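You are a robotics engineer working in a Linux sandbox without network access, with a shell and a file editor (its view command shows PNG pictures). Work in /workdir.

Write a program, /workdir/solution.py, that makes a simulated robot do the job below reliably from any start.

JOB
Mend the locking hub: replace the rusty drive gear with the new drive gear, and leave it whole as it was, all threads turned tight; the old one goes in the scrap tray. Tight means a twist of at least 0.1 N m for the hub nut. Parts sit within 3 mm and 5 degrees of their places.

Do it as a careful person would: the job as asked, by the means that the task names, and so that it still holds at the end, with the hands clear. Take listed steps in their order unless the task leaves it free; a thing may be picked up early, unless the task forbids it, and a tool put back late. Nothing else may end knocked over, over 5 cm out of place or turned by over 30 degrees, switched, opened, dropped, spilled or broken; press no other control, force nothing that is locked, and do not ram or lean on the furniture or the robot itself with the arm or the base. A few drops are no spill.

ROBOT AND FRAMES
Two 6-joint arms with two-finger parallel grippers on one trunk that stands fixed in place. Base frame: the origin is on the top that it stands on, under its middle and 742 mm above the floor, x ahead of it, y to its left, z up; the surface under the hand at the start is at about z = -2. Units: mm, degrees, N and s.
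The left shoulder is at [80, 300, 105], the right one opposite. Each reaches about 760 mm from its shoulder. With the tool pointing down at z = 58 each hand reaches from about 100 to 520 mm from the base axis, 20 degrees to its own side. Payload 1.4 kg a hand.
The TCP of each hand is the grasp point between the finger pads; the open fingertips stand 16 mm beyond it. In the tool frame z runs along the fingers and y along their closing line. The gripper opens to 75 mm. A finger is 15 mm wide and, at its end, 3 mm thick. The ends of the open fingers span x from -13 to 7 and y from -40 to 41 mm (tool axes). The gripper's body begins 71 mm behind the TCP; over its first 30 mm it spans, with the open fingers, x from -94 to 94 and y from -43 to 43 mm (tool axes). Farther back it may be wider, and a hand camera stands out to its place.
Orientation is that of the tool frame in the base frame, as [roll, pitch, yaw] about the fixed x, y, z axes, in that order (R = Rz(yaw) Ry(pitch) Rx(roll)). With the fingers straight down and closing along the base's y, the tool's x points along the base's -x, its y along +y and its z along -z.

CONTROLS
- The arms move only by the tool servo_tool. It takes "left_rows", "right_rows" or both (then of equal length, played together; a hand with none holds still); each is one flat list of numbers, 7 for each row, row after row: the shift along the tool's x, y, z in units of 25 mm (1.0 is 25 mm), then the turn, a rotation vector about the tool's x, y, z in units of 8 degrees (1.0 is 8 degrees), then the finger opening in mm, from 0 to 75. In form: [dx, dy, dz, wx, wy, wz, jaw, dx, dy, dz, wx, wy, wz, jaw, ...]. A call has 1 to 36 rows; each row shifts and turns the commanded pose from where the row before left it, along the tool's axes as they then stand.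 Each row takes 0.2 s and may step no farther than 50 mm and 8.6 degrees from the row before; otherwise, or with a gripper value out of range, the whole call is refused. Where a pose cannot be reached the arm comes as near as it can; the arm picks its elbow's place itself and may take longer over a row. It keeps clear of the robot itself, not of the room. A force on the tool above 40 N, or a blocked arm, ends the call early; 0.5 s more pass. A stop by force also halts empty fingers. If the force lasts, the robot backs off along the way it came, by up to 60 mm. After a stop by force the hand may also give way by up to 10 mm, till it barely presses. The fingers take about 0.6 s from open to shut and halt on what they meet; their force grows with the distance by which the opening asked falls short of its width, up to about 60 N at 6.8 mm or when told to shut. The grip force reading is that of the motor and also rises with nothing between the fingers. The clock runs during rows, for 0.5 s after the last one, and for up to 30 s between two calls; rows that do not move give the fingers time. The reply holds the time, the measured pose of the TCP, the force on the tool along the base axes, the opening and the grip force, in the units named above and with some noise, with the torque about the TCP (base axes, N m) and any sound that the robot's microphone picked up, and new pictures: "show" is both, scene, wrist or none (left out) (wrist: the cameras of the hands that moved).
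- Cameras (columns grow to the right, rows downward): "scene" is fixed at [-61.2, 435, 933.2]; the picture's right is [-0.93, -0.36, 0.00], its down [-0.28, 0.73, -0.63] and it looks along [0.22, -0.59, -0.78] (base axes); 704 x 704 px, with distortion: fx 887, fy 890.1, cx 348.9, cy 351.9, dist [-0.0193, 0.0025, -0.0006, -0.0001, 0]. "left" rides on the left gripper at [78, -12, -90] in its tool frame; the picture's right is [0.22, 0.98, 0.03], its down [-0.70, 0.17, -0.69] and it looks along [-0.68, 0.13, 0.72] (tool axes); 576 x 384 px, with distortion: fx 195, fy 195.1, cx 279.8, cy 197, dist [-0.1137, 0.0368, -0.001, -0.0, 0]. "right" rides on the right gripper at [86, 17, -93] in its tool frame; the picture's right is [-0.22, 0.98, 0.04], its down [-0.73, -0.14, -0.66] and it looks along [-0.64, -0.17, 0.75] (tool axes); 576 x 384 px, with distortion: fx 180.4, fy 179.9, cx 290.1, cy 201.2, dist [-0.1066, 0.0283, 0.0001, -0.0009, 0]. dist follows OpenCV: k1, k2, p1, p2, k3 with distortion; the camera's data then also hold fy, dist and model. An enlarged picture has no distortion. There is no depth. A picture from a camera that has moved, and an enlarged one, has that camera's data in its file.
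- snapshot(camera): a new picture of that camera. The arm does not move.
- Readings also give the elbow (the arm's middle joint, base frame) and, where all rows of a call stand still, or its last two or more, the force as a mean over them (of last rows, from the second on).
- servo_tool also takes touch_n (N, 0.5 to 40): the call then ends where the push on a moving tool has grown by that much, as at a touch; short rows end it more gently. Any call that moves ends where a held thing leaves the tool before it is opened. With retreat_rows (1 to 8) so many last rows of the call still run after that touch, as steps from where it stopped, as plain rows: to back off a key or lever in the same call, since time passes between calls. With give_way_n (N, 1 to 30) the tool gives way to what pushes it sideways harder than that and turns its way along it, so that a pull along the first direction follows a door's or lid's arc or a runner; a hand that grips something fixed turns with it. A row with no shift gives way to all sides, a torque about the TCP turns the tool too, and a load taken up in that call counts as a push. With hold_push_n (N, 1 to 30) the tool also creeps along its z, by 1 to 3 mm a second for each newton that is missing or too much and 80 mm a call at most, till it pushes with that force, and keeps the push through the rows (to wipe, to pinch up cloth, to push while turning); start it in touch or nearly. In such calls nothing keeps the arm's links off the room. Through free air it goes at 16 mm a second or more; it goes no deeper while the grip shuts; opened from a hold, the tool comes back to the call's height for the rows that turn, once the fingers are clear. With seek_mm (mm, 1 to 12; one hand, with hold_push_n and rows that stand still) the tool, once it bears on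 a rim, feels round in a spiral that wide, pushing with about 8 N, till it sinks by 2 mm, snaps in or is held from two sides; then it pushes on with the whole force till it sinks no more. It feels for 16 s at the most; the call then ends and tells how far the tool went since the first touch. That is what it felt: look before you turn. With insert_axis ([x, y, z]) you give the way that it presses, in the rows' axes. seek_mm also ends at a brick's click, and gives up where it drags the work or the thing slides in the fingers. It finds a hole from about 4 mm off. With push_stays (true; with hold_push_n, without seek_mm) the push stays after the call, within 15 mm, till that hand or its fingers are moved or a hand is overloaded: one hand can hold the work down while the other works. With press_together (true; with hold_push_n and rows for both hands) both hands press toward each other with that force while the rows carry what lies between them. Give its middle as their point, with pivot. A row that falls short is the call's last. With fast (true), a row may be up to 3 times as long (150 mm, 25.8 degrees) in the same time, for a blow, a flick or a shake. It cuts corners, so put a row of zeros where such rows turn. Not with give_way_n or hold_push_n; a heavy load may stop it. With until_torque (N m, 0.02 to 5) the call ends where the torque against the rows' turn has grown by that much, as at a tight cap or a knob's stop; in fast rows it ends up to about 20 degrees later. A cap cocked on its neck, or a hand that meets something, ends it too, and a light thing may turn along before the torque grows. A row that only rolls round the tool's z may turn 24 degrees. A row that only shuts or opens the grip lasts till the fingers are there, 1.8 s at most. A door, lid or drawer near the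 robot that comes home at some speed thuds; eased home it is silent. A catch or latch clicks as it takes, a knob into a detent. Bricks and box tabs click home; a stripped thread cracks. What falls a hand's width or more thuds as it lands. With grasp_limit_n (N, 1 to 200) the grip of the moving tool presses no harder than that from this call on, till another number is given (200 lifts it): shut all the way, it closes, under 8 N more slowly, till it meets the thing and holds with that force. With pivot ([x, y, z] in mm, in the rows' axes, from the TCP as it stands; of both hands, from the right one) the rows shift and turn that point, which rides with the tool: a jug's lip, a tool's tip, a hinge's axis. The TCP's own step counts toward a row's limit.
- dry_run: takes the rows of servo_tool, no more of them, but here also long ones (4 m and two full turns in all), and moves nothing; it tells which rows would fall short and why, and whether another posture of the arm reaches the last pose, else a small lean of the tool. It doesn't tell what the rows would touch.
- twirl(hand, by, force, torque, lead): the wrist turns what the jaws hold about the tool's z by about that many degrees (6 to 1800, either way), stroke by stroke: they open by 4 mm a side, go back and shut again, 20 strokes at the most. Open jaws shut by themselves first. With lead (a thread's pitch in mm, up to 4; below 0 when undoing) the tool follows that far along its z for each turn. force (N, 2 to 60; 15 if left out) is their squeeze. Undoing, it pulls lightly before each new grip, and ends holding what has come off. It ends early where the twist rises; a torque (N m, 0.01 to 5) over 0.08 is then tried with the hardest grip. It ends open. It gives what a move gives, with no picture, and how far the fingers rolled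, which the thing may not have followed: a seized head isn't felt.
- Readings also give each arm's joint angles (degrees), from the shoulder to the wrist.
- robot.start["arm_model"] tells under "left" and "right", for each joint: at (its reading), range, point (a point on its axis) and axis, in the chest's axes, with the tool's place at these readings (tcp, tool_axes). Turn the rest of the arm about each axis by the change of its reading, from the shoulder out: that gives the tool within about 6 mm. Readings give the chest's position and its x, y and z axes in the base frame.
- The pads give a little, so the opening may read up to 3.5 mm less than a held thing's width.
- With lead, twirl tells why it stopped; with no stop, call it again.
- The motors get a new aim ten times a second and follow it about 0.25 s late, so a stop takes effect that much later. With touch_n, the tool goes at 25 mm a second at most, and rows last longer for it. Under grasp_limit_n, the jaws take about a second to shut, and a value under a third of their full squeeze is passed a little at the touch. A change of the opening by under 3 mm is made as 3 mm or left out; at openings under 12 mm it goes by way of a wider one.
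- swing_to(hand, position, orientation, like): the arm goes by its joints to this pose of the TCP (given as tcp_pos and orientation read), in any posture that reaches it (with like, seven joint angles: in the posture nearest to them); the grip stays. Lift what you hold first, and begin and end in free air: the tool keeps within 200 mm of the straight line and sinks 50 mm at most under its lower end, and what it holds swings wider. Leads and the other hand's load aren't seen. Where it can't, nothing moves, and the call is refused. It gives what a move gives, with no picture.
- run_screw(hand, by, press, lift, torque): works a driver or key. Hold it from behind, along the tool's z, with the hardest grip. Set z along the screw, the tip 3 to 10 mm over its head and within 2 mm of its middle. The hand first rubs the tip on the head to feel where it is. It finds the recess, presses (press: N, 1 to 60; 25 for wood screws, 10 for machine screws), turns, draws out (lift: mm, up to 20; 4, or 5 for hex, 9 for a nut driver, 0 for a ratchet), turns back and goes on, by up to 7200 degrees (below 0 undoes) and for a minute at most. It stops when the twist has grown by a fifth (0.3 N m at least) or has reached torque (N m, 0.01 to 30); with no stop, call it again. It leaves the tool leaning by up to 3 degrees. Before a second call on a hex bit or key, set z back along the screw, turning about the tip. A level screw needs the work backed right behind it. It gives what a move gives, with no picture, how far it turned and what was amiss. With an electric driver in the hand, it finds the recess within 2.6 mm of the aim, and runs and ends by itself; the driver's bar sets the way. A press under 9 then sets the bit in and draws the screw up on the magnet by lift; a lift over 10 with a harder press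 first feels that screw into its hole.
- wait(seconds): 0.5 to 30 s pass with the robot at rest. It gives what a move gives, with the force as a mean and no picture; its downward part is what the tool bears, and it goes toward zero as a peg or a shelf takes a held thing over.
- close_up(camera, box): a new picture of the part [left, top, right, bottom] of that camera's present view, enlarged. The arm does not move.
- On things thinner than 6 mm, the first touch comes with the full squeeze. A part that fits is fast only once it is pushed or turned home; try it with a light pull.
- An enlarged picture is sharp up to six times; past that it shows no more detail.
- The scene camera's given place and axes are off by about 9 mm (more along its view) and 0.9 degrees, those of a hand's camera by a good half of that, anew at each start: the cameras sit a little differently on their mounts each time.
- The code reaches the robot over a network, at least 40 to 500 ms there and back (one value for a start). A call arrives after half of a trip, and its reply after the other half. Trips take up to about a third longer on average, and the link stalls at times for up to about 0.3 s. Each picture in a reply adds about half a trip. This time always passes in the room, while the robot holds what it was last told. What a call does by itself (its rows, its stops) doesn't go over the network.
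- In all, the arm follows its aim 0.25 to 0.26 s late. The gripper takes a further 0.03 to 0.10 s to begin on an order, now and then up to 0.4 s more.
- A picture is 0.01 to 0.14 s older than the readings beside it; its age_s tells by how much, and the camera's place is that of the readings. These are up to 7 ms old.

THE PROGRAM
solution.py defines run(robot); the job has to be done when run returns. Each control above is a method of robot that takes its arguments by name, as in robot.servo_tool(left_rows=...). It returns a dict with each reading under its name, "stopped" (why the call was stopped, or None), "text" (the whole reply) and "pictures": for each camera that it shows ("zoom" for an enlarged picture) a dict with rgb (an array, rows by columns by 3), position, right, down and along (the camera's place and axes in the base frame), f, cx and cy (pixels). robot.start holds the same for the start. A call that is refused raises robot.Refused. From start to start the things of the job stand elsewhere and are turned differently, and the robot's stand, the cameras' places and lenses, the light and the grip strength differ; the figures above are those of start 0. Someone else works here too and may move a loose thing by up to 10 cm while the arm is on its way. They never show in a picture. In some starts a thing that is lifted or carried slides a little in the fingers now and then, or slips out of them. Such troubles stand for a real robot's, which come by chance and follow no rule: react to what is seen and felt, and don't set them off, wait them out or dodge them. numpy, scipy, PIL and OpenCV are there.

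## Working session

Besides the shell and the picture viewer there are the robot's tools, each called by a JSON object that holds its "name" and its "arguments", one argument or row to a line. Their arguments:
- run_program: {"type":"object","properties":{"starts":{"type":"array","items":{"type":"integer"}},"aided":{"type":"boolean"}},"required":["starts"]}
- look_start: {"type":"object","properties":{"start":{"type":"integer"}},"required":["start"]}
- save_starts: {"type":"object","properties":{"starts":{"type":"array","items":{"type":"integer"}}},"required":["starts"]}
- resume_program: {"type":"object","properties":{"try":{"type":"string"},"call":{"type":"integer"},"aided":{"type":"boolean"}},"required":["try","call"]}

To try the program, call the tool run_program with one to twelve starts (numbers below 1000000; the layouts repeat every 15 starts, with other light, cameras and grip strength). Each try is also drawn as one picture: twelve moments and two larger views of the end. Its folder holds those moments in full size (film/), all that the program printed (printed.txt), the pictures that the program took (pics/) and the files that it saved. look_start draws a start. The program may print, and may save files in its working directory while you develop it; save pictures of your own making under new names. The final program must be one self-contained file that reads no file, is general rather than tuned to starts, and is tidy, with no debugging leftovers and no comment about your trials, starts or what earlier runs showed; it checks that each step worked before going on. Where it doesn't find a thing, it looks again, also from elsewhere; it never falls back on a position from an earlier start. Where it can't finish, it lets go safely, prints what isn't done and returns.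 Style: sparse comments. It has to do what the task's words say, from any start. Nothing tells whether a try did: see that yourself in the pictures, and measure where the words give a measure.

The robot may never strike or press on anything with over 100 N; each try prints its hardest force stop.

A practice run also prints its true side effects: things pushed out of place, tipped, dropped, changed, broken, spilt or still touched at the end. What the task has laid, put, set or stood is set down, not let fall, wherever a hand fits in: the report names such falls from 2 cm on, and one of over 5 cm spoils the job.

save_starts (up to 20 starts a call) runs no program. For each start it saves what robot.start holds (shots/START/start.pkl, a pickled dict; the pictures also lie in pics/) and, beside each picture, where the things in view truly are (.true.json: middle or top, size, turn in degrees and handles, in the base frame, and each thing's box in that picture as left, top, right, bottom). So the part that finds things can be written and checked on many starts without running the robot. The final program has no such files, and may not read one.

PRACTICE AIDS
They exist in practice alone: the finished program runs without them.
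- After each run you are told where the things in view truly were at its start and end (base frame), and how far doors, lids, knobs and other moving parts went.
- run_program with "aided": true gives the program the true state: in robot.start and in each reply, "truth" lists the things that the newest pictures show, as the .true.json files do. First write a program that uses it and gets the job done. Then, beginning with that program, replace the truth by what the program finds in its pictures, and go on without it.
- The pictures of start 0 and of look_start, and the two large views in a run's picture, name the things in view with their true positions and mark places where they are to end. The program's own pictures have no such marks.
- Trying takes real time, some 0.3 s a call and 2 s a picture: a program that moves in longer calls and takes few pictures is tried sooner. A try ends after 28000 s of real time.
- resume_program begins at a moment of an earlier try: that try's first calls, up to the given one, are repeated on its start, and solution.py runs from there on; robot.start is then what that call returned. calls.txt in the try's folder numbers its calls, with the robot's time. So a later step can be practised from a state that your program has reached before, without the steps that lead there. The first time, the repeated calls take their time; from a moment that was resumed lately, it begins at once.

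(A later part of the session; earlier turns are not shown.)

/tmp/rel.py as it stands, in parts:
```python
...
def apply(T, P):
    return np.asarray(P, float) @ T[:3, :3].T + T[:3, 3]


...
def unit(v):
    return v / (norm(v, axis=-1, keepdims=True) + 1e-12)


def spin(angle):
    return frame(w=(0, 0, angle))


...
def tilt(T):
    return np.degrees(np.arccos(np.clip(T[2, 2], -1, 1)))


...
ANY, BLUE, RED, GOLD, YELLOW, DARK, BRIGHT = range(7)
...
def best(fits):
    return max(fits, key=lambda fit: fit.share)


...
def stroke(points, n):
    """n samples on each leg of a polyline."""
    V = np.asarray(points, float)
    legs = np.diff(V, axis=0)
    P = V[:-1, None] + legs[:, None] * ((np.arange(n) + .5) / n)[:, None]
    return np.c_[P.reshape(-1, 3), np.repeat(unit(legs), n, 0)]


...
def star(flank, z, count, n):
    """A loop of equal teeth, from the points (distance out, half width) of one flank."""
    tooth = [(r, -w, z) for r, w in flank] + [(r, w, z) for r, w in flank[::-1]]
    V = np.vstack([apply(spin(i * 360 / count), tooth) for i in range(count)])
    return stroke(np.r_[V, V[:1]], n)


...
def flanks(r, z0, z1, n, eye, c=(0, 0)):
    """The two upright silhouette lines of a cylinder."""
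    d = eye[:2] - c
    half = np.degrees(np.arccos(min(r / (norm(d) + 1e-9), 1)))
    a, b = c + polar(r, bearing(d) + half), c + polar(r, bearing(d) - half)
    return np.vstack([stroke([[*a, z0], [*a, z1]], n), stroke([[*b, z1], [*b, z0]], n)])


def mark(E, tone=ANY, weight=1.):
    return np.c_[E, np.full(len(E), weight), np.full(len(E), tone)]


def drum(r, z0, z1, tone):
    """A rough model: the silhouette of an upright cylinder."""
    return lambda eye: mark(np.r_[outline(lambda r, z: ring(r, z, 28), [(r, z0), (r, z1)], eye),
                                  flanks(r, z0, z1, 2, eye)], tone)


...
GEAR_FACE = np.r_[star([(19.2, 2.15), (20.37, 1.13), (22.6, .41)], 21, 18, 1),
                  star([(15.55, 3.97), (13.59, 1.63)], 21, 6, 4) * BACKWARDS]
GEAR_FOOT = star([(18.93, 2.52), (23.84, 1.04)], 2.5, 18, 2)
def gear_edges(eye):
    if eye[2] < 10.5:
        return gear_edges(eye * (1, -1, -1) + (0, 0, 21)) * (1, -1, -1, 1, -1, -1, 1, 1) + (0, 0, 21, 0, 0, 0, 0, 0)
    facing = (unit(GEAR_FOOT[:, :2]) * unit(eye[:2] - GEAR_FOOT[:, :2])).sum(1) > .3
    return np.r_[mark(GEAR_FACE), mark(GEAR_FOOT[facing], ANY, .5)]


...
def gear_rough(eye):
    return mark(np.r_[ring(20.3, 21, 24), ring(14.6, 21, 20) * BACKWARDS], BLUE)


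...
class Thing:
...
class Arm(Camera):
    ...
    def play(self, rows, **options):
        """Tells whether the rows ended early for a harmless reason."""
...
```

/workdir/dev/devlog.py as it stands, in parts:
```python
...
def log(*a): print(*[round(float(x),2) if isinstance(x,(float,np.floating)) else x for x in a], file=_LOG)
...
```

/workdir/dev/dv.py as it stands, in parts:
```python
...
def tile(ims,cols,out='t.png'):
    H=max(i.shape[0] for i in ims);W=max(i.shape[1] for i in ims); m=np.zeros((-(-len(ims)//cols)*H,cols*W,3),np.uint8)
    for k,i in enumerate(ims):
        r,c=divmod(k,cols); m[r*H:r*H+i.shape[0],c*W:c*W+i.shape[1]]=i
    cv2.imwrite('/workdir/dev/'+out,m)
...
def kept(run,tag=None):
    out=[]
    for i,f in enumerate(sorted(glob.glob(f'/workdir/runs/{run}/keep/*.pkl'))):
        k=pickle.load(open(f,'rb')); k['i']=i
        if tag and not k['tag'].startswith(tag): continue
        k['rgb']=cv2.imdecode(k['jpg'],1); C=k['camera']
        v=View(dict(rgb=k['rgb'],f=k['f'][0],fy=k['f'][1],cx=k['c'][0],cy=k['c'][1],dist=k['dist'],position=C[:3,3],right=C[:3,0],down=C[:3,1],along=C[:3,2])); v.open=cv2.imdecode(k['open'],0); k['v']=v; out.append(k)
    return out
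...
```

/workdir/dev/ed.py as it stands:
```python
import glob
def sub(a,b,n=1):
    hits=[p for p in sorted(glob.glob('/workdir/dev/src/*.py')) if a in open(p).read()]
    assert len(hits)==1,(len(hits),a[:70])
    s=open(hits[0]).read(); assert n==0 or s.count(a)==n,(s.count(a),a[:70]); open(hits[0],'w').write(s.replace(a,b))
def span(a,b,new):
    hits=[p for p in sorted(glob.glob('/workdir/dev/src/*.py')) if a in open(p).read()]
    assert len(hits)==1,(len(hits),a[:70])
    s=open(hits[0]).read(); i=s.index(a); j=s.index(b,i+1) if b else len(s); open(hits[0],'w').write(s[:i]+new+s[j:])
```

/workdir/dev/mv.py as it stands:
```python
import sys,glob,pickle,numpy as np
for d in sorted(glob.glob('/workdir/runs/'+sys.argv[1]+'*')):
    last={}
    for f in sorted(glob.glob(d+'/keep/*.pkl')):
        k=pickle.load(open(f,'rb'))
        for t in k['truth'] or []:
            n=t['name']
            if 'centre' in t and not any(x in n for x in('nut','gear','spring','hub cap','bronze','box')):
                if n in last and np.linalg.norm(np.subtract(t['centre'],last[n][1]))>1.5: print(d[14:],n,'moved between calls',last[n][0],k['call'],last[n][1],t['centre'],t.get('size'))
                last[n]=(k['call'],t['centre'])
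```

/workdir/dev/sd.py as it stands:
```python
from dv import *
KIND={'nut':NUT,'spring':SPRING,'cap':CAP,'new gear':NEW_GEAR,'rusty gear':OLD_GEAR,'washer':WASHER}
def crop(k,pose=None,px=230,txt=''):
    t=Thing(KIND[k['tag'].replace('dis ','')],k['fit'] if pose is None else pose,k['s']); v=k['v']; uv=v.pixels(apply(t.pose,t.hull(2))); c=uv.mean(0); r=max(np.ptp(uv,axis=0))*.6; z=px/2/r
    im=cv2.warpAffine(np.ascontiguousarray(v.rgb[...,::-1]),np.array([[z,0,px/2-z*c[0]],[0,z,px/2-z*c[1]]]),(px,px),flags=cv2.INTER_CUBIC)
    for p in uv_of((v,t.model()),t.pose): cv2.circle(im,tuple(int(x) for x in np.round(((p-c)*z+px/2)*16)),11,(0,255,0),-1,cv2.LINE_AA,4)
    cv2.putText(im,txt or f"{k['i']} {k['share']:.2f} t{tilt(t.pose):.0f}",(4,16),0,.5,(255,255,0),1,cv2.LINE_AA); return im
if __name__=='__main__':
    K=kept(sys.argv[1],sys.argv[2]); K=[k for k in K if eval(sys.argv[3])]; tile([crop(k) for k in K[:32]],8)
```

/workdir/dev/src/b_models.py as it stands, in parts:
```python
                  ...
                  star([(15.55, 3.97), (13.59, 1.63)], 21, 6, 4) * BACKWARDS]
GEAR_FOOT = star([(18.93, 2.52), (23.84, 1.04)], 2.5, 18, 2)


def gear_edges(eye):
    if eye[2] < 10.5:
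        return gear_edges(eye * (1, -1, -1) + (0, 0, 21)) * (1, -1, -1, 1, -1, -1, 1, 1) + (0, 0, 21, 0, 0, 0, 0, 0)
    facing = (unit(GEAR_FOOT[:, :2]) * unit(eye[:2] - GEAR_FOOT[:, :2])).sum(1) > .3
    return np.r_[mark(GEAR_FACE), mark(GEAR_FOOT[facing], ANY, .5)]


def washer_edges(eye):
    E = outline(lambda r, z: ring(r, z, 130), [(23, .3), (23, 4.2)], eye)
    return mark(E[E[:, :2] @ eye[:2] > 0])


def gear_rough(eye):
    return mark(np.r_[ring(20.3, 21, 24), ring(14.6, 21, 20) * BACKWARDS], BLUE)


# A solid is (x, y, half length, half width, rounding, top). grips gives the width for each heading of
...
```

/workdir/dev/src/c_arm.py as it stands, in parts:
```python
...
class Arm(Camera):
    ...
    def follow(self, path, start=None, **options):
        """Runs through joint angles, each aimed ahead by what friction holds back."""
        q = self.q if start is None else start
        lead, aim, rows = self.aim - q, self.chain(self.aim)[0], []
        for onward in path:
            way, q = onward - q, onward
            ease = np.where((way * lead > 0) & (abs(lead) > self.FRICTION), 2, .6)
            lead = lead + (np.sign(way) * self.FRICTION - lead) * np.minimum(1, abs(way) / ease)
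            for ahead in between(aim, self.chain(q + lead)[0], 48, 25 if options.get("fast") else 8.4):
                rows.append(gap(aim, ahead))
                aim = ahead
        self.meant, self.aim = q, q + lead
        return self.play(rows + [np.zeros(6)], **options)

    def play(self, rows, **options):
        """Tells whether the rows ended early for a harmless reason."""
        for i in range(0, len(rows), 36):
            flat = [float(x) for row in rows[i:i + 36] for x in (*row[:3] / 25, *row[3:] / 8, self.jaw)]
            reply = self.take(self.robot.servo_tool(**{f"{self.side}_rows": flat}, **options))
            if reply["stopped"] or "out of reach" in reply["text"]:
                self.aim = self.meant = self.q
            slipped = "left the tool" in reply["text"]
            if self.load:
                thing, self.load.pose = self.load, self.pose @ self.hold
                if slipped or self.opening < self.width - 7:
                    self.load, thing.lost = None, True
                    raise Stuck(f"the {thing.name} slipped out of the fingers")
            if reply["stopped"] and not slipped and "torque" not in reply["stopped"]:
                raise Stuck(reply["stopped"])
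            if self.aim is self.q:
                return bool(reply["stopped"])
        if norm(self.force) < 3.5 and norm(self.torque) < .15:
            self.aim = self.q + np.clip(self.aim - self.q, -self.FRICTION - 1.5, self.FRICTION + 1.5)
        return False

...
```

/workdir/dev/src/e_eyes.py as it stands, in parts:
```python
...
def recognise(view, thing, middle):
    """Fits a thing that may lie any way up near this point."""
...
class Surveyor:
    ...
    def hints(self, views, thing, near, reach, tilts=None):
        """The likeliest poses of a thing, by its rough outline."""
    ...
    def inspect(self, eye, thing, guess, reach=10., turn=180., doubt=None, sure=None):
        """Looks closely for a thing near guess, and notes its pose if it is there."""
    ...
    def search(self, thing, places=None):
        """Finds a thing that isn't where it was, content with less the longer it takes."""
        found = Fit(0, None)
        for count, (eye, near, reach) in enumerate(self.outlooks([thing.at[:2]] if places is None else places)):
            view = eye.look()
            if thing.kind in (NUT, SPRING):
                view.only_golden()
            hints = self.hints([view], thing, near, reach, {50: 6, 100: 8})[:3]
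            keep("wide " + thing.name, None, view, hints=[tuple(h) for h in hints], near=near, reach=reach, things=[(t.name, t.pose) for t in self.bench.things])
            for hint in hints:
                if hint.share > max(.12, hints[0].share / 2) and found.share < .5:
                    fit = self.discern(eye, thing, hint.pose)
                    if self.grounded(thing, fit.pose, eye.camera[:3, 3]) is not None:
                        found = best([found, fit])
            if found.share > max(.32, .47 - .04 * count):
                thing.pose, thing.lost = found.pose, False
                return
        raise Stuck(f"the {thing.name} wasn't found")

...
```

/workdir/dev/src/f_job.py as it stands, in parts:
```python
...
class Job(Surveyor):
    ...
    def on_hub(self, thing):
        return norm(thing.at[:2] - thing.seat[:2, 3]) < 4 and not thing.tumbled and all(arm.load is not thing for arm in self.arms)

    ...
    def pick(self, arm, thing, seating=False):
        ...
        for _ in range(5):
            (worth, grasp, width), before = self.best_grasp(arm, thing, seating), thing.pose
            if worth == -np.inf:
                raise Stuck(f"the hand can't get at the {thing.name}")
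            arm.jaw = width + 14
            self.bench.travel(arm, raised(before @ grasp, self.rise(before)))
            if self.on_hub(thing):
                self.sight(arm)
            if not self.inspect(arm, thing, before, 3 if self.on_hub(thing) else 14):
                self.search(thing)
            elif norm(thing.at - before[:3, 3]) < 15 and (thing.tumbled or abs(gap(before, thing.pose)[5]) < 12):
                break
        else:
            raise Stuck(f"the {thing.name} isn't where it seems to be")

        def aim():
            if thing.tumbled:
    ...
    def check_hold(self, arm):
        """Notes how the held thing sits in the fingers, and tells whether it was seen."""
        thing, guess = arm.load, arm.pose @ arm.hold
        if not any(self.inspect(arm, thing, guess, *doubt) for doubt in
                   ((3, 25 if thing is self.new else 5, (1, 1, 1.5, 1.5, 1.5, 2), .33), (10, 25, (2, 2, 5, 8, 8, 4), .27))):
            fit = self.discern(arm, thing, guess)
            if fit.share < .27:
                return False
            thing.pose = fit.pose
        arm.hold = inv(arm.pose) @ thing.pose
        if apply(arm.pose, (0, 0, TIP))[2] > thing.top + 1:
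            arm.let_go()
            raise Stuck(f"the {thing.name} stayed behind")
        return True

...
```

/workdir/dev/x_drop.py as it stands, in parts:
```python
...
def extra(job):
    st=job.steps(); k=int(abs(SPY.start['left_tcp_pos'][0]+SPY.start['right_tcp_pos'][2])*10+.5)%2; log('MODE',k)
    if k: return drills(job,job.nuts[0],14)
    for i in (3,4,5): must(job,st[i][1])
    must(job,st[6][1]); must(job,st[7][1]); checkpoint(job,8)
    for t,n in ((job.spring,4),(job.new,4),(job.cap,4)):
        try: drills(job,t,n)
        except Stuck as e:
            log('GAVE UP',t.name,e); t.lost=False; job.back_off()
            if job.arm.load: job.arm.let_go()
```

```bash
cd /workdir/runs && grep -h -B1 -E ' se [lr] 3[56]  ' 032_start*/log.txt | grep -B0 -A1 '^lowered\|washer' | grep ' se ' | head -3 >/dev/null; python3 - <<'E'
import glob,re,numpy as np
for d in sorted(glob.glob('/workdir/runs/032*')):
    prev=None;pl=''
    for l in open(d+'/log.txt'):
        m=re.match(r'   #(\d+) se (\w) (\d+) .*p=(\S+) o=(\S+) F=(\S+)',l)
        if m:
            p=np.array(eval(m[4]));F=np.array(eval(m[6]))
            if int(m[3])>=35 and (pl.startswith('lowered') or 'washer' in pl): print(d[-7:],m[1],pl[:14].strip(),(p-prev[0]).round(1),prev[1],F)
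            prev=p,F
        pl=l
E
grep -n '^ *63[789]\|^63[789]' 032_start0/calls.txt | cut -c1-600
```

```text
_start0 441 inspect washer [1.3 0.1 6.9] [-1.1  0.1 -7. ] [ 0.   0.9 -0.7]
_start0 639 lowered 4.06 [ 0.8 -3.8  0. ] [0.9 0.4 7.9] [0.2 0.  3.7]
_start0 642 lowered 3.84 [-0.8 -0.5  0.2] [1.4 0.8 9.8] [-1.  -0.5  3.3]
_start0 645 lowered 3.93 [-0.4 -0.3 -0.1] [-0.2  0.   8.9] [0.2 0.2 8.6]
_start0 648 lowered 3.65 [-0.8 -0.5 -0.5] [0.5 1.  8.4] [-1.1 -0.7 16.5]
_start1 797 lowered 21.07 [-0.9  0.1 -6.2] [ 0.4 -1.9  7. ] [-0.4 -0.6 -1.2]
start11 444 inspect washer [ 0.1 -0.1  0.5] [ 0.2  0.8 -2.7] [-1.1 -0.1 -0.7]
start11 495 lowered 15.69 [-0.2  0.5 -5.1] [2.9 0.6 6.4] [-0.1 -0.5 -0.8]
_start6 947 lowered 18.63 [-0.3  0.5 -4.8] [ 1.5 -2.3  7.5] [-0.7 -1.5 -1.7]
_start8 528 lowered 22.3 [ 0.3 -0.3 -4.6] [2.7 2.5 6.2] [ 0.6  0.7 -0.7]
_start8 531 lowered 16.7 [ 0.1 -0.1 -4.8] [2.  4.8 7.2] [ 0.9  1.4 -0.1]
_start9 484 inspect washer [ 1.3 -0.2  6. ] [-0.5 -1.2 -6.7] [ 0.3 -0.2 -1. ]
637:637 1059.9 s servo_tool
638:638 1061.2 s servo_tool
639:639 1068.9 s servo_tool
```

```bash
cd /workdir/dev && python3 - <<'E'
from ed import *
span('def gear_edges(eye):','def washer_edges','''def gear_edges(eye):
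    if eye[2] < 10.5:
        return gear_edges(eye * (1, -1, -1) + (0, 0, 21)) * (1, -1, -1, 1, -1, -1, 1, 1) + (0, 0, 21, 0, 0, 0, 0, 0)
    facing = lambda E: E[(unit(E[:, :2]) * unit(eye[:2] - E[:, :2])).sum(1) > .3]
    steep = np.clip((eye[2] - 21) / norm(eye) / .4, .08, 1)
    ridges = [mark(facing(GEAR_RIDGES), ANY, 1 - steep), mark(flanks(23.4, 3, 18, 12, eye), ANY, 1 - steep)]
    return np.vstack([mark(GEAR_FACE, ANY, steep), mark(facing(GEAR_FOOT), ANY, .5)] + ridges * bool(steep < 1))


''')
sub('''GEAR_FOOT = star([(18.93, 2.52), (23.84, 1.04)], 2.5, 18, 2)
''','''GEAR_FOOT = star([(18.93, 2.52), (23.84, 1.04)], 2.5, 18, 2)
GEAR_RIDGES = np.vstack([stroke(apply(spin(a), [[23.84, w, 3], [23.84, w, 18]]), 7)
                         for a in range(0, 360, 20) for w in (-1.04, 1.04)])
''')
sub('''def gear_rough(eye):
''','''def gear_rough(eye):
    if abs(eye[2] - 21) < .25 * norm(eye):
        return drum(23, 2, 19, BLUE)(eye)
''')
sub('''            hints = self.hints([view], thing, near, reach, {50: 6, 100: 8})[:3]
''','''            hints = self.hints([view], thing, near, reach)[:2]
            if thing.lost or thing.tumbled or count > 2:
                hints += self.hints([view], thing, near, reach, {50: 6, 100: 8})[:3]
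''')
sub('''            for hint in hints:
                if hint.share > max(.12, hints[0].share / 2) and found.share < .5:''','''            for hint in hints:
                if hint.share > max(.12, best(hints).share / 2) and found.share < .5:''')
sub('''            if not self.inspect(arm, thing, before, 3 if self.on_hub(thing) else 14):''','''            if not self.inspect(arm, thing, before, 3 if self.on_hub(thing) else 14, 5 if thing is self.spring else 180):''')
sub('''        self.meant, self.aim = q, q + lead
        return self.play(rows + [np.zeros(6)], **options)
''','''        far, self.meant, self.aim = abs(q - self.q) > 2, q, q + lead
        stopped = self.play(rows + [np.zeros(6)], **options)
        if norm(self.force) < 3.5 and norm(self.torque) < .15:
            log("   #miss", (self.q - self.meant) * far, np.round(lead / self.FRICTION, 1) * far)
            lead = self.aim - self.q + .3 * far * (self.q - self.meant)
            self.aim = self.q + np.clip(lead, -self.FRICTION - 1.5, self.FRICTION + 1.5)
        return stopped
''')
sub('''        if norm(self.force) < 3.5 and norm(self.torque) < .15:
            self.aim = self.q + np.clip(self.aim - self.q, -self.FRICTION - 1.5, self.FRICTION + 1.5)
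        return False''','''        return False''')
E
cat > m3.py <<'E'
from sd import *
ims=[]
for spec in sys.argv[1:]:
    run,tag,ex=spec.split(':',2)
    for k in [k for k in kept(run,'dis '+tag) if eval(ex)]:
        t=Thing(KIND[k['tag'][4:]],k['fit'],k['s']); f=recognise(k['v'],t,k['middle']); ims.append(crop(k,f.pose,txt=f"{run[9:]} {k['i']} {f.share:.2f} t{tilt(f.pose):.0f}"))
tile(ims,8)
E
python3 m3.py "032_start5:new gear:k['i']<40" "032_start12:new gear:k['i']<40" "032_start13:new gear:k['i']<40" "032_start11:new gear:k['i']<40" "032_start0:new gear:k['i']<40" "032_start1:new gear:k['i']<40"
```

```text
(no output)
```

View /workdir/dev/t.png

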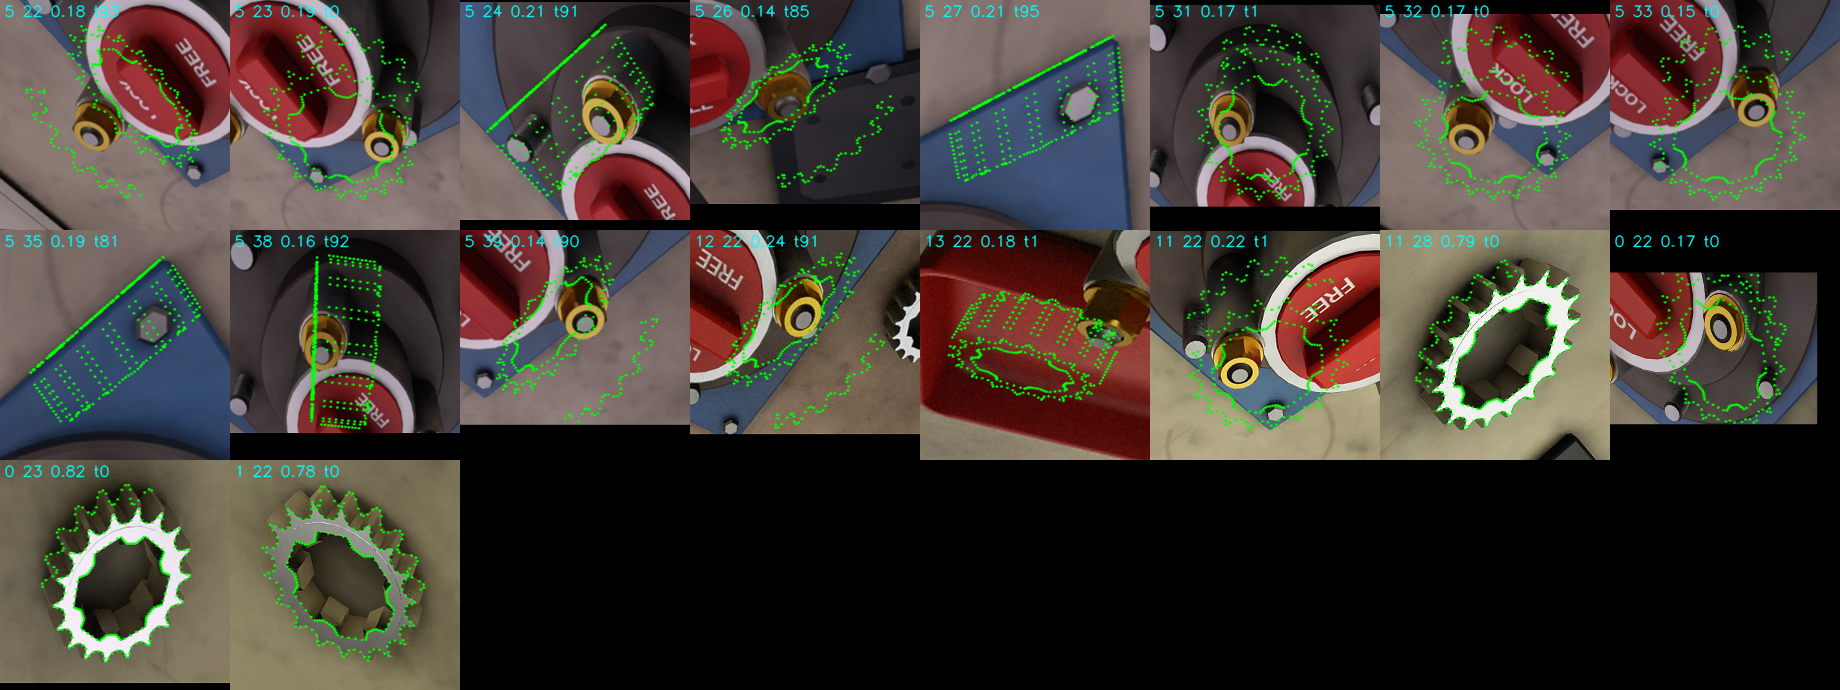

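```bash
cd /workdir/dev && sed -i "s/+.5)%2; log('MODE',k)/+.5)%4==0; log('MODE',k)/; s/job.nuts\[0\],14/job.nuts[0],12/" x_drop.py && ./mk None 3 x_drop.py; python3 - <<'E'
import glob,json,collections
c=collections.Counter()
for f in glob.glob('/workdir/shots/*/pics/*scene.true.json'):
    d=json.load(open(f)); d=d if isinstance(d,list) else d.get('things',d)
    for t in d:
        if 'new drive' in t['name']: c[t.get('tilt')]+=1
print(c)
E
```

```text
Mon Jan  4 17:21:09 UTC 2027
Counter({0: 20})
```

{"name": "run_program", "arguments": {
  "starts": [5,12,13,2,3,7,10,14],
  "aided": true
}}

```text
start 5: the program ran to its end; ended at 371 s after 139 calls; force stops 0; side effects: none; picture: runs/033_start5/film.png
truly, at the start (base frame, mm): new drive gear middle [146.0, 47.0, 0.0], turned -63.0 degrees; hub cap middle [183.0, -156.0, 76.0], turned -88.0 degrees; hub nut middle [211.0, -155.0, 98.0], turned -167.0 degrees; hub nut middle [156.0, -126.0, 99.0], turned 77.0 degrees; hub nut middle [158.0, -188.0, 97.0], turned -88.0 degrees; scrap top [288.0, -534.0, -6.0], turned -51.0 degrees; brake cleaner can middle [563.0, 375.0, 96.0], turned -51.0 degrees; brake cleaner can cap middle [563.0, 375.0, 195.0], turned -51.0 degrees; leaflet middle [478.0, -140.0, 130.0], turned -91.0 degrees; scrap tray middle [288.0, -534.0, 5.0], turned -51.0 degrees; washer rest middle [280.0, 38.0, 2.0], turned -117.0 degrees; oxygen sensor box middle [742.0, 426.0, 19.0], turned 100.0 degrees
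truly, at the end (base frame, mm): new drive gear middle [143.0, 55.0, 0.0], turned -54.0 degrees; hub cap middle [183.0, -156.0, 76.0], turned -88.0 degrees; hub nut middle [211.0, -155.0, 98.0], turned -167.0 degrees; hub nut middle [156.0, -126.0, 99.0], turned 77.0 degrees; hub nut middle [158.0, -188.0, 97.0], turned -88.0 degrees; scrap top [288.0, -534.0, -6.0], turned -51.0 degrees; scrap tray middle [288.0, -534.0, 5.0], turned -51.0 degrees; brake cleaner can middle [563.0, 375.0, 96.0], turned -51.0 degrees; leaflet middle [478.0, -140.0, 130.0], turned -91.0 degrees; washer rest middle [280.0, 38.0, 2.0], turned -117.0 degrees
bringing the new gear within reach lf.free_spot(arm, receiver)
  File "solution.py", line 1476, in free_spot
    raise Stuck(f"there is no room to put the {thing.name} down")
<run_path>.Stuck: there is no room to put the new gear down

start 12: the program ran to its end; ended at 923 s after 458 calls; force stops 0; side effects: none; picture: runs/033_start12/film.png
truly, at the start (base frame, mm): new drive gear middle [144.0, -31.0, 7.0], turned -80.0 degrees; hub cap middle [176.0, -166.0, 81.0], turned -92.0 degrees; hub nut middle [204.0, -166.0, 103.0], turned 63.0 degrees; hub nut middle [152.0, -134.0, 103.0], turned 150.0 degrees; hub nut middle [150.0, -195.0, 102.0], turned -92.0 degrees; scrap top [82.0, -515.0, 1.0], turned -102.0 degrees; brake cleaner can middle [533.0, 327.0, 102.0], turned -132.0 degrees; leaflet middle [457.0, -288.0, 135.0], turned -83.0 degrees; brake cleaner can cap middle [533.0, 327.0, 202.0], turned -132.0 degrees; washer rest middle [295.0, 60.0, 9.0], turned 99.0 degrees; scrap tray middle [82.0, -515.0, 11.0], turned -102.0 degrees; oxygen sensor box middle [774.0, 320.0, 29.0], turned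 84.0 degrees
truly, at the end (base frame, mm): bronze washer middle [168.0, -165.0, 51.0], turned -92.0 degrees; new drive gear middle [144.0, -31.0, 7.0], turned -80.0 degrees; return spring middle [356.0, -171.0, 5.0], turned -105.0 degrees; hub cap middle [252.0, -566.0, 29.0], turned 128.0 degrees; hub nut middle [281.0, -409.0, 2.0], turned 123.0 degrees; hub nut middle [303.0, -288.0, 2.0], turned 73.0 degrees; hub nut middle [245.0, -467.0, 2.0], turned 107.0 degrees; rusty drive gear middle [46.0, -517.0, 11.0], turned -154.0 degrees; scrap top [82.0, -515.0, 1.0], turned -102.0 degrees; scrap tray middle [82.0, -515.0, 11.0], turned -102.0 degrees; leaflet middle [495.0, -288.0, 135.0], turned -81.0 degrees; brake cleaner can cap middle [533.0, 327.0, 202.0], turned -132.0 degrees; brake cleaner can middle [533.0, 327.0, 102.0], turned -132.0 degrees; washer rest middle [295.0, 60.0, 9.0], turned 99.0 degrees
undoing nut 2 n self.seen(self.robot.close_up(camera=self.side, box=box)["pictures"]["zoom"]) if box else self.look()
                     ^^^^^^^^^^^^^^^^^^^
AttributeError: 'R' object has no attribute 'close_up'

start 13: the program ran to its end; ended at 205 s after 99 calls; force stops 0; side effects: none; picture: runs/033_start13/film.png
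truly, at the start (base frame, mm): new drive gear middle [137.0, 112.0, 10.0], turned -106.0 degrees; hub cap middle [191.0, -122.0, 84.0], turned -86.0 degrees; hub nut middle [218.0, -120.0, 106.0], turned -108.0 degrees; hub nut middle [164.0, -93.0, 106.0], turned -47.0 degrees; hub nut middle [168.0, -154.0, 104.0], turned -86.0 degrees; scrap top [239.0, -365.0, 4.0], turned -73.0 degrees; leaflet middle [491.0, -197.0, 125.0], turned -77.0 degrees; scrap tray middle [239.0, -365.0, 14.0], turned -73.0 degrees; brake cleaner can middle [495.0, 495.0, 104.0], turned -132.0 degrees; brake cleaner can cap middle [495.0, 495.0, 203.0], turned -132.0 degrees; washer rest middle [290.0, 43.0, 12.0], turned 90.0 degrees; wheel studs box middle [585.0, -587.0, 25.0], turned -53.0 degrees; oxygen sensor box middle [739.0, 476.0, 30.0], turned 32.0 degrees
truly, at the end (base frame, mm): new drive gear middle [145.0, 58.0, 10.0], turned -112.0 degrees; hub cap middle [191.0, -122.0, 84.0], turned -86.0 degrees; hub nut middle [218.0, -120.0, 106.0], turned -108.0 degrees; hub nut middle [164.0, -93.0, 106.0], turned -47.0 degrees; hub nut middle [168.0, -154.0, 104.0], turned -86.0 degrees; scrap top [239.0, -365.0, 4.0], turned -73.0 degrees; scrap tray middle [239.0, -365.0, 14.0], turned -73.0 degrees; leaflet middle [491.0, -197.0, 125.0], turned -77.0 degrees; washer rest middle [290.0, 43.0, 12.0], turned 90.0 degrees; wheel studs box middle [585.0, -587.0, 25.0], turned -53.0 degrees
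bringing the new gear within reach lf.free_spot(arm, receiver)
  File "solution.py", line 1476, in free_spot
    raise Stuck(f"there is no room to put the {thing.name} down")
<run_path>.Stuck: there is no room to put the new gear down

start 2: the program ran to its end; ended at 942 s after 480 calls; force stops 0; side effects: none; picture: runs/033_start2/film.png
truly, at the start (base frame, mm): new drive gear middle [160.0, 332.0, 6.0], turned -132.0 degrees; hub cap middle [207.0, 119.0, 87.0], turned -94.0 degrees; hub nut middle [237.0, 117.0, 111.0], turned 12.0 degrees; hub nut middle [182.0, 154.0, 110.0], turned 168.0 degrees; hub nut middle [177.0, 88.0, 110.0], turned 126.0 degrees; scrap top [167.0, -122.0, -1.0], turned -132.0 degrees; washer rest middle [323.0, 320.0, 8.0], turned -101.0 degrees; leaflet middle [479.0, 114.0, 138.0], turned -94.0 degrees; wheel studs box middle [575.0, -390.0, 21.0], turned -93.0 degrees; scrap tray middle [167.0, -122.0, 9.0], turned -132.0 degrees; headlamp bulb box middle [757.0, -342.0, 46.0], turned 135.0 degrees
truly, at the end (base frame, mm): bronze washer middle [199.0, 120.0, 54.0], turned -94.0 degrees; new drive gear middle [387.0, 200.0, 6.0], turned 113.0 degrees; return spring middle [165.0, 583.0, 3.0], turned 158.0 degrees; hub cap middle [360.0, 452.0, 30.0], turned 27.0 degrees; hub nut middle [272.0, 407.0, 1.0], turned -124.0 degrees; hub nut middle [236.0, 465.0, 1.0], turned 11.0 degrees; hub nut middle [176.0, 512.0, 1.0], turned -90.0 degrees; rusty drive gear middle [149.0, -102.0, 10.0], turned -136.0 degrees; scrap top [167.0, -122.0, -1.0], turned -132.0 degrees; washer rest middle [347.0, 322.0, 8.0], turned -72.0 degrees; scrap tray middle [167.0, -122.0, 9.0], turned -132.0 degrees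; wheel studs box middle [575.0, -390.0, 21.0], turned -93.0 degrees; leaflet middle [502.0, 109.0, 138.0], turned -100.0 degrees
undoing nut 2 n self.seen(self.robot.close_up(camera=self.side, box=box)["pictures"]["zoom"]) if box else self.look()
                     ^^^^^^^^^^^^^^^^^^^
AttributeError: 'R' object has no attribute 'close_up'

start 3: the program ran to its end; ended at 2193 s after 1413 calls; force stops 0; side effects: lh gear on the floor; picture: runs/033_start3/film.png
truly, at the start (base frame, mm): new drive gear middle [-31.0, 105.0, 8.0], turned -101.0 degrees; hub cap middle [173.0, -36.0, 92.0], turned -80.0 degrees; hub nut middle [204.0, -31.0, 117.0], turned 115.0 degrees; hub nut middle [139.0, -7.0, 117.0], turned 3.0 degrees; hub nut middle [151.0, -75.0, 116.0], turned 11.0 degrees; scrap top [267.0, -374.0, 0.0], turned -35.0 degrees; scrap tray middle [267.0, -374.0, 10.0], turned -35.0 degrees; washer rest middle [237.0, 207.0, 10.0], turned -111.0 degrees; brake cleaner can middle [455.0, 524.0, 95.0], turned -26.0 degrees; brake cleaner can cap middle [455.0, 524.0, 188.0], turned -26.0 degrees; leaflet middle [471.0, 7.0, 127.0], turned -76.0 degrees; wheel studs box middle [656.0, -433.0, 21.0], turned -66.0 degrees
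truly, at the end (base frame, mm): bronze washer middle [164.0, -38.0, 58.0], turned -80.0 degrees; return spring middle [366.0, -137.0, 5.0], turned 35.0 degrees; hub cap middle [206.0, -567.0, 33.0], turned 120.0 degrees; hub nut middle [292.0, -184.0, 2.0], turned 177.0 degrees; hub nut middle [340.0, -241.0, 2.0], turned 102.0 degrees; hub nut middle [232.0, -206.0, 2.0], turned -141.0 degrees; rusty drive gear middle [254.0, -396.0, 12.0], turned -89.0 degrees; scrap top [267.0, -374.0, 0.0], turned -35.0 degrees; scrap tray middle [267.0, -374.0, 11.0], turned -35.0 degrees; washer rest middle [237.0, 207.0, 10.0], turned -111.0 degrees; brake cleaner can middle [455.0, 524.0, 95.0], turned -26.0 degrees; leaflet middle [471.0, 8.0, 127.0], turned -76.0 degrees

start 7: the program ran to its end; ended at 1760 s after 869 calls; force stops 0; side effects: lh gear was dropped, not set down; picture: runs/033_start7/film.png
truly, at the start (base frame, mm): new drive gear middle [52.0, 112.0, 6.0], turned -116.0 degrees; hub cap middle [191.0, -65.0, 87.0], turned -90.0 degrees; hub nut middle [220.0, -65.0, 110.0], turned 106.0 degrees; hub nut middle [163.0, -32.0, 111.0], turned 30.0 degrees; hub nut middle [163.0, -98.0, 112.0], turned -115.0 degrees; scrap top [167.0, -488.0, -1.0], turned -96.0 degrees; leaflet middle [445.0, -171.0, 136.0], turned -102.0 degrees; brake cleaner can middle [554.0, 438.0, 92.0], turned -104.0 degrees; brake cleaner can cap middle [554.0, 438.0, 183.0], turned -104.0 degrees; washer rest middle [283.0, 98.0, 8.0], turned -116.0 degrees; scrap tray middle [167.0, -488.0, 8.0], turned -96.0 degrees; wheel studs box middle [536.0, -609.0, 21.0], turned -126.0 degrees; oxygen sensor box middle [797.0, 466.0, 26.0], turned 84.0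 degrees
truly, at the end (base frame, mm): bronze washer middle [182.0, -65.0, 54.0], turned -90.0 degrees; new drive gear middle [221.0, -365.0, 6.0], turned 113.0 degrees; return spring middle [197.0, -226.0, 3.0], turned -101.0 degrees; hub cap middle [322.0, -120.0, 23.0], turned -149.0 degrees; hub nut middle [270.0, -227.0, 1.0], turned -150.0 degrees; hub nut middle [322.0, -438.0, 1.0], turned 60.0 degrees; hub nut middle [260.0, -298.0, 1.0], turned -130.0 degrees; rusty drive gear middle [132.0, -492.0, 10.0], turned 107.0 degrees; scrap top [167.0, -488.0, -1.0], turned -96.0 degrees; leaflet middle [462.0, -176.0, 136.0], turned -104.0 degrees; brake cleaner can cap middle [554.0, 438.0, 183.0], turned -104.0 degrees; washer rest middle [306.0, 142.0, 8.0], turned -102.0 degrees; brake cleaner can middle [554.0, 438.0, 92.0], turned -104.0 degrees; scrap tray middle [167.0, -488.0, 8.0], turned -96.0 degrees

start 10: the program ran to its end; ended at 2487 s after 1161 calls; force stops 0; side effects: lh cap on the floor; lh cap was dropped, not set down; lh gear was dropped, not set down; picture: runs/033_start10/film.png
truly, at the start (base frame, mm): new drive gear middle [232.0, -7.0, 5.0], turned 75.0 degrees; hub cap middle [101.0, 89.0, 85.0], turned 79.0 degrees; hub nut middle [73.0, 95.0, 109.0], turned -130.0 degrees; hub nut middle [122.0, 52.0, 107.0], turned 79.0 degrees; hub nut middle [135.0, 116.0, 110.0], turned 21.0 degrees; scrap top [247.0, 348.0, -2.0], turned 79.0 degrees; scrap tray middle [247.0, 348.0, 9.0], turned 79.0 degrees
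truly, at the end (base frame, mm): bronze washer middle [110.0, 87.0, 53.0], turned 79.0 degrees; new drive gear middle [120.0, 42.0, 61.0], turned 172.0 degrees; return spring middle [201.0, 231.0, 2.0], turned 167.0 degrees; hub cap middle [794.0, -373.0, -711.0], turned 41.0 degrees; hub nut middle [275.0, 197.0, 0.0], turned 67.0 degrees; hub nut middle [216.0, 481.0, 0.0], turned 137.0 degrees; hub nut middle [-23.0, 528.0, 0.0], turned -163.0 degrees; rusty drive gear middle [259.0, 338.0, 9.0], turned -168.0 degrees; scrap top [247.0, 348.0, -2.0], turned 79.0 degrees; leaflet middle [-154.0, 171.0, 120.0], turned 89.0 degrees; washer rest middle [-72.0, -98.0, 7.0], turned 127.0 degrees; scrap tray middle [247.0, 348.0, 9.0], turned 79.0 degrees

start 14: the program ran to its end; ended at 451 s after 214 calls; force stops 0; side effects: none; picture: runs/033_start14/film.png
truly, at the start (base frame, mm): new drive gear middle [157.0, 144.0, 4.0], turned -131.0 degrees; hub cap middle [163.0, -86.0, 82.0], turned -104.0 degrees; hub nut middle [190.0, -93.0, 104.0], turned -159.0 degrees; hub nut middle [145.0, -49.0, 105.0], turned 10.0 degrees; hub nut middle [129.0, -110.0, 105.0], turned 101.0 degrees; scrap top [129.0, -507.0, -2.0], turned -83.0 degrees; scrap tray middle [129.0, -507.0, 8.0], turned -83.0 degrees; washer rest middle [351.0, 109.0, 6.0], turned 106.0 degrees; wheel studs box middle [370.0, -658.0, 17.0], turned -68.0 degrees; brake cleaner can middle [669.0, 315.0, 87.0], turned -140.0 degrees; leaflet middle [417.0, -189.0, 131.0], turned -108.0 degrees; headlamp bulb box middle [630.0, -635.0, 46.0], turned 53.0 degrees
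truly, at the end (base frame, mm): new drive gear middle [314.0, -1.0, 4.0], turned 129.0 degrees; hub cap middle [163.0, -86.0, 82.0], turned -104.0 degrees; hub nut middle [289.0, -454.0, -1.0], turned 141.0 degrees; hub nut middle [145.0, -49.0, 105.0], turned 10.0 degrees; hub nut middle [129.0, -110.0, 105.0], turned 101.0 degrees; scrap top [129.0, -507.0, -2.0], turned -83.0 degrees; scrap tray middle [129.0, -507.0, 8.0], turned -83.0 degrees; leaflet middle [435.0, -202.0, 131.0], turned -102.0 degrees; washer rest middle [351.0, 109.0, 6.0], turned 106.0 degrees; wheel studs box middle [370.0, -658.0, 17.0], turned -68.0 degrees
undoing nut 2 self.play(rows + [np.zeros(6)], **options)
  File "solution.py", line 779, in play
    raise Stuck(f"the {thing.name} slipped out of the fingers")
<run_path>.Stuck: the nut slipped out of the fingers
```

```bash
cd /workdir/dev; python3 mv.py 033; for d in ../runs/033*; do echo == $d; grep -h '^MODE\|^DROP\|^FETCHED\|^PARKED\|^GAVE\|^TROUBLE\|GIVEUP' $d/log.txt | sed 's/hub \[.*\] (.T., /→/; s/TROUBLE Stuck//; s/ \[(.*//' | uniq -c | cut -c6-110 | tr '\n' ';' ; echo; done
```

```text
033_start12 leaflet moved between calls 437 439 [457.0, -288.0, 135.0] [467.0, -290.0, 135.0] [438.0, 201.0, 277.0]
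033_start12 leaflet moved between calls 439 443 [467.0, -290.0, 135.0] [487.0, -289.0, 135.0] [438.0, 201.0, 277.0]
033_start12 leaflet moved between calls 443 448 [487.0, -289.0, 135.0] [495.0, -288.0, 135.0] [438.0, 201.0, 277.0]
033_start14 leaflet moved between calls 187 190 [417.0, -189.0, 131.0] [435.0, -202.0, 131.0] [434.0, 199.0, 274.0]
033_start2 washer rest moved between calls 351 355 [323.0, 320.0, 8.0] [347.0, 322.0, 8.0] [62.0, 62.0, 26.0]
033_start2 leaflet moved between calls 371 375 [480.0, 113.0, 138.0] [480.0, 109.0, 138.0] [454.0, 208.0, 287.0]
033_start2 leaflet moved between calls 375 381 [480.0, 109.0, 138.0] [482.0, 106.0, 138.0] [454.0, 208.0, 287.0]
033_start2 leaflet moved between calls 381 403 [482.0, 106.0, 138.0] [500.0, 109.0, 138.0] [454.0, 208.0, 287.0]
033_start7 washer rest moved between calls 464 471 [283.0, 98.0, 8.0] [286.0, 103.0, 8.0] [62.0, 62.0, 26.0]
033_start7 washer rest moved between calls 516 521 [287.0, 104.0, 8.0] [288.0, 107.0, 8.0] [62.0, 62.0, 26.0]
033_start7 washer rest moved between calls 667 674 [288.0, 107.0, 8.0] [305.0, 138.0, 8.0] [62.0, 62.0, 26.0]
033_start7 washer rest moved between calls 718 757 [305.0, 138.0, 8.0] [306.0, 142.0, 8.0] [62.0, 62.0, 26.0]
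033_start7 leaflet moved between calls 779 784 [445.0, -171.0, 136.0] [459.0, -176.0, 136.0] [448.0, 205.0, 283.0]
033_start7 leaflet moved between calls 856 860 [459.0, -176.0, 136.0] [462.0, -176.0, 136.0] [448.0, 205.0, 283.0]
== ../runs/033_start10
 1 MODE False; 1 FETCHED spring; 1 DROP spring [101.17 644.89 189.74] →[-73.0, 728.0, 2.0], -104.0, 0); 1 FETCHED spring; 1 DROP spring [406.42 451.48 152.15] →[325.0, 542.0, 2.0], 84.0, 180); 1 FETCHED spring; 1 DROP spring [202.62 106.82 175.57] →[282.0, 125.0, 2.0], -40.0, 180); 1 FETCHED spring; 1 DROP spring [226.5   91.97 194.04] →[326.0, 97.0, 2.0], 153.0, 0); 1 PARKED spring; 1 FETCHED new gear; 1 DROP new gear [165.64  -2.82 132.42] →[222.0, -10.0, 5.0], 66.0, 0); 1 FETCHED new gear; 1 DROP new gear [115.18  86.65 158.4 ] →[185.0, -476.0, 5.0], -106.0, 0); 1 FETCHED new gear; 1 DROP new gear [115.61  89.74 210.5 ] →[120.0, 42.0, 61.0], 172.0, 10); 4 ("the hand can't get at the new gear"); 1 GAVE UP new gear the hand can't get at the new gear; 1 FETCHED cap; 1 DROP cap [151.53 100.55 218.2 ] →[725.0, -164.0, -688.0], 42.0, 57); 4 ('there is no clear way for the hand'); 1 GAVE UP cap there is no clear way for the hand;
== ../runs/033_start12
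 1 MODE False; 1 FETCHED spring; 1 DROP spring [ 260.5  -220.07  128.85] →[335.0, -320.0, 5.0], -64.0, 180); 1 FETCHED spring; 1 GAVE UP spring the spring slipped out of the fingers; 1 === step GIVEUP;
== ../runs/033_start13
 7 ('there is no room to put the new gear down'); 1 === step GIVEUP;
== ../runs/033_start14
 1 MODE True; 1 FETCHED nut; 1 DROP nut [ 224.4  -141.92  161.57] →[129.0, -110.0, 105.0], 101.0, 0); 1 FETCHED nut; 1 === step GIVEUP;
== ../runs/033_start2
 1 MODE False; 1 FETCHED spring; 1 DROP spring [230.89 148.18 163.05] →[442.0, 432.0, 3.0], 13.0, 180); 1 FETCHED spring; 1 DROP spring [452.52 429.42 175.29] hub [209.17 118.65   1.7 ] ; 1 FETCHED spring; 1 DROP spring [193.94 130.79 195.49] →[252.0, 243.0, 15.0], 0.0, 90); 1 ('the spring slipped out of the fingers'); 1 FETCHED spring; 1 DROP spring [362.55 344.96 178.18] hub [209.17 118.65   1.7 ] ; 1 PARKED spring; 1 FETCHED new gear; 1 GAVE UP new gear the new gear slipped out of the fingers; 1 === step GIVEUP;
== ../runs/033_start3
 1 MODE False; 1 FETCHED spring; 1 DROP spring [158.84 -37.88 143.47] →[366.0, -137.0, 5.0], 35.0, 180); 1 ("the spring isn't where it seems to be"); 3 ("the hand can't get at the spring"); 1 GAVE UP spring the hand can't get at the spring; 1 FETCHED new gear; 1 DROP new gear [157.7  -37.22 144.  ] →[-37.0, 119.0, 21.0], -150.0, 90); 1 ("the new gear wasn't found"); 3 ("the hub isn't to be seen"); 1 GAVE UP new gear the hub isn't to be seen; 4 ("the cap can't be brought within reach"); 1 GAVE UP cap the cap can't be brought within reach;
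== ../runs/033_start5
 7 ('there is no room to put the new gear down'); 1 === step GIVEUP;
== ../runs/033_start7
 1 MODE False; 1 FETCHED spring; 1 DROP spring [187.2  -84.56 147.25] →[177.0, -230.0, 3.0], 117.0, 180); 1 FETCHED spring; 1 DROP spring [178.9  -65.91 134.75] →[248.0, 111.0, 12.0], -157.0, 29); 1 FETCHED spring; 1 DROP spring [178.12 -69.39 135.38] →[361.0, 92.0, 15.0], -136.0, 90); 1 ("the hand can't get at the spring"); 1 ('the spring slipped out of the fingers'); 1 FETCHED spring; 1 DROP spring [182.66 -68.68 135.21] →[320.0, 59.0, 3.0], -8.0, 0); 1 PARKED spring; 1 FETCHED new gear; 1 DROP new gear [179.26 -68.89 138.8 ] hub [179.32 -67.23  -0.23] ; 1 FETCHED new gear; 1 DROP new gear [154.65 -92.89 176.39] →[62.0, 58.0, 6.0], 156.0, 0); 1 FETCHED new gear; 1 DROP new gear [180.14 -69.13 138.44] →[353.0, -53.0, 6.0], -154.0, 0); 1 FETCHED new gear; 1 DROP new gear [313.33 -74.74 159.96] →[355.0, -42.0, 6.0], -177.0, 0); 1 PARKED new gear; 1 FETCHED cap; 1 DROP cap [ 257.94 -274.84  169.68] →[322.0, -120.0, 23.0], -149.0, 100); 4 ('there is no clear way for the hand'); 1 GAVE UP cap there is no clear way for the hand;
```

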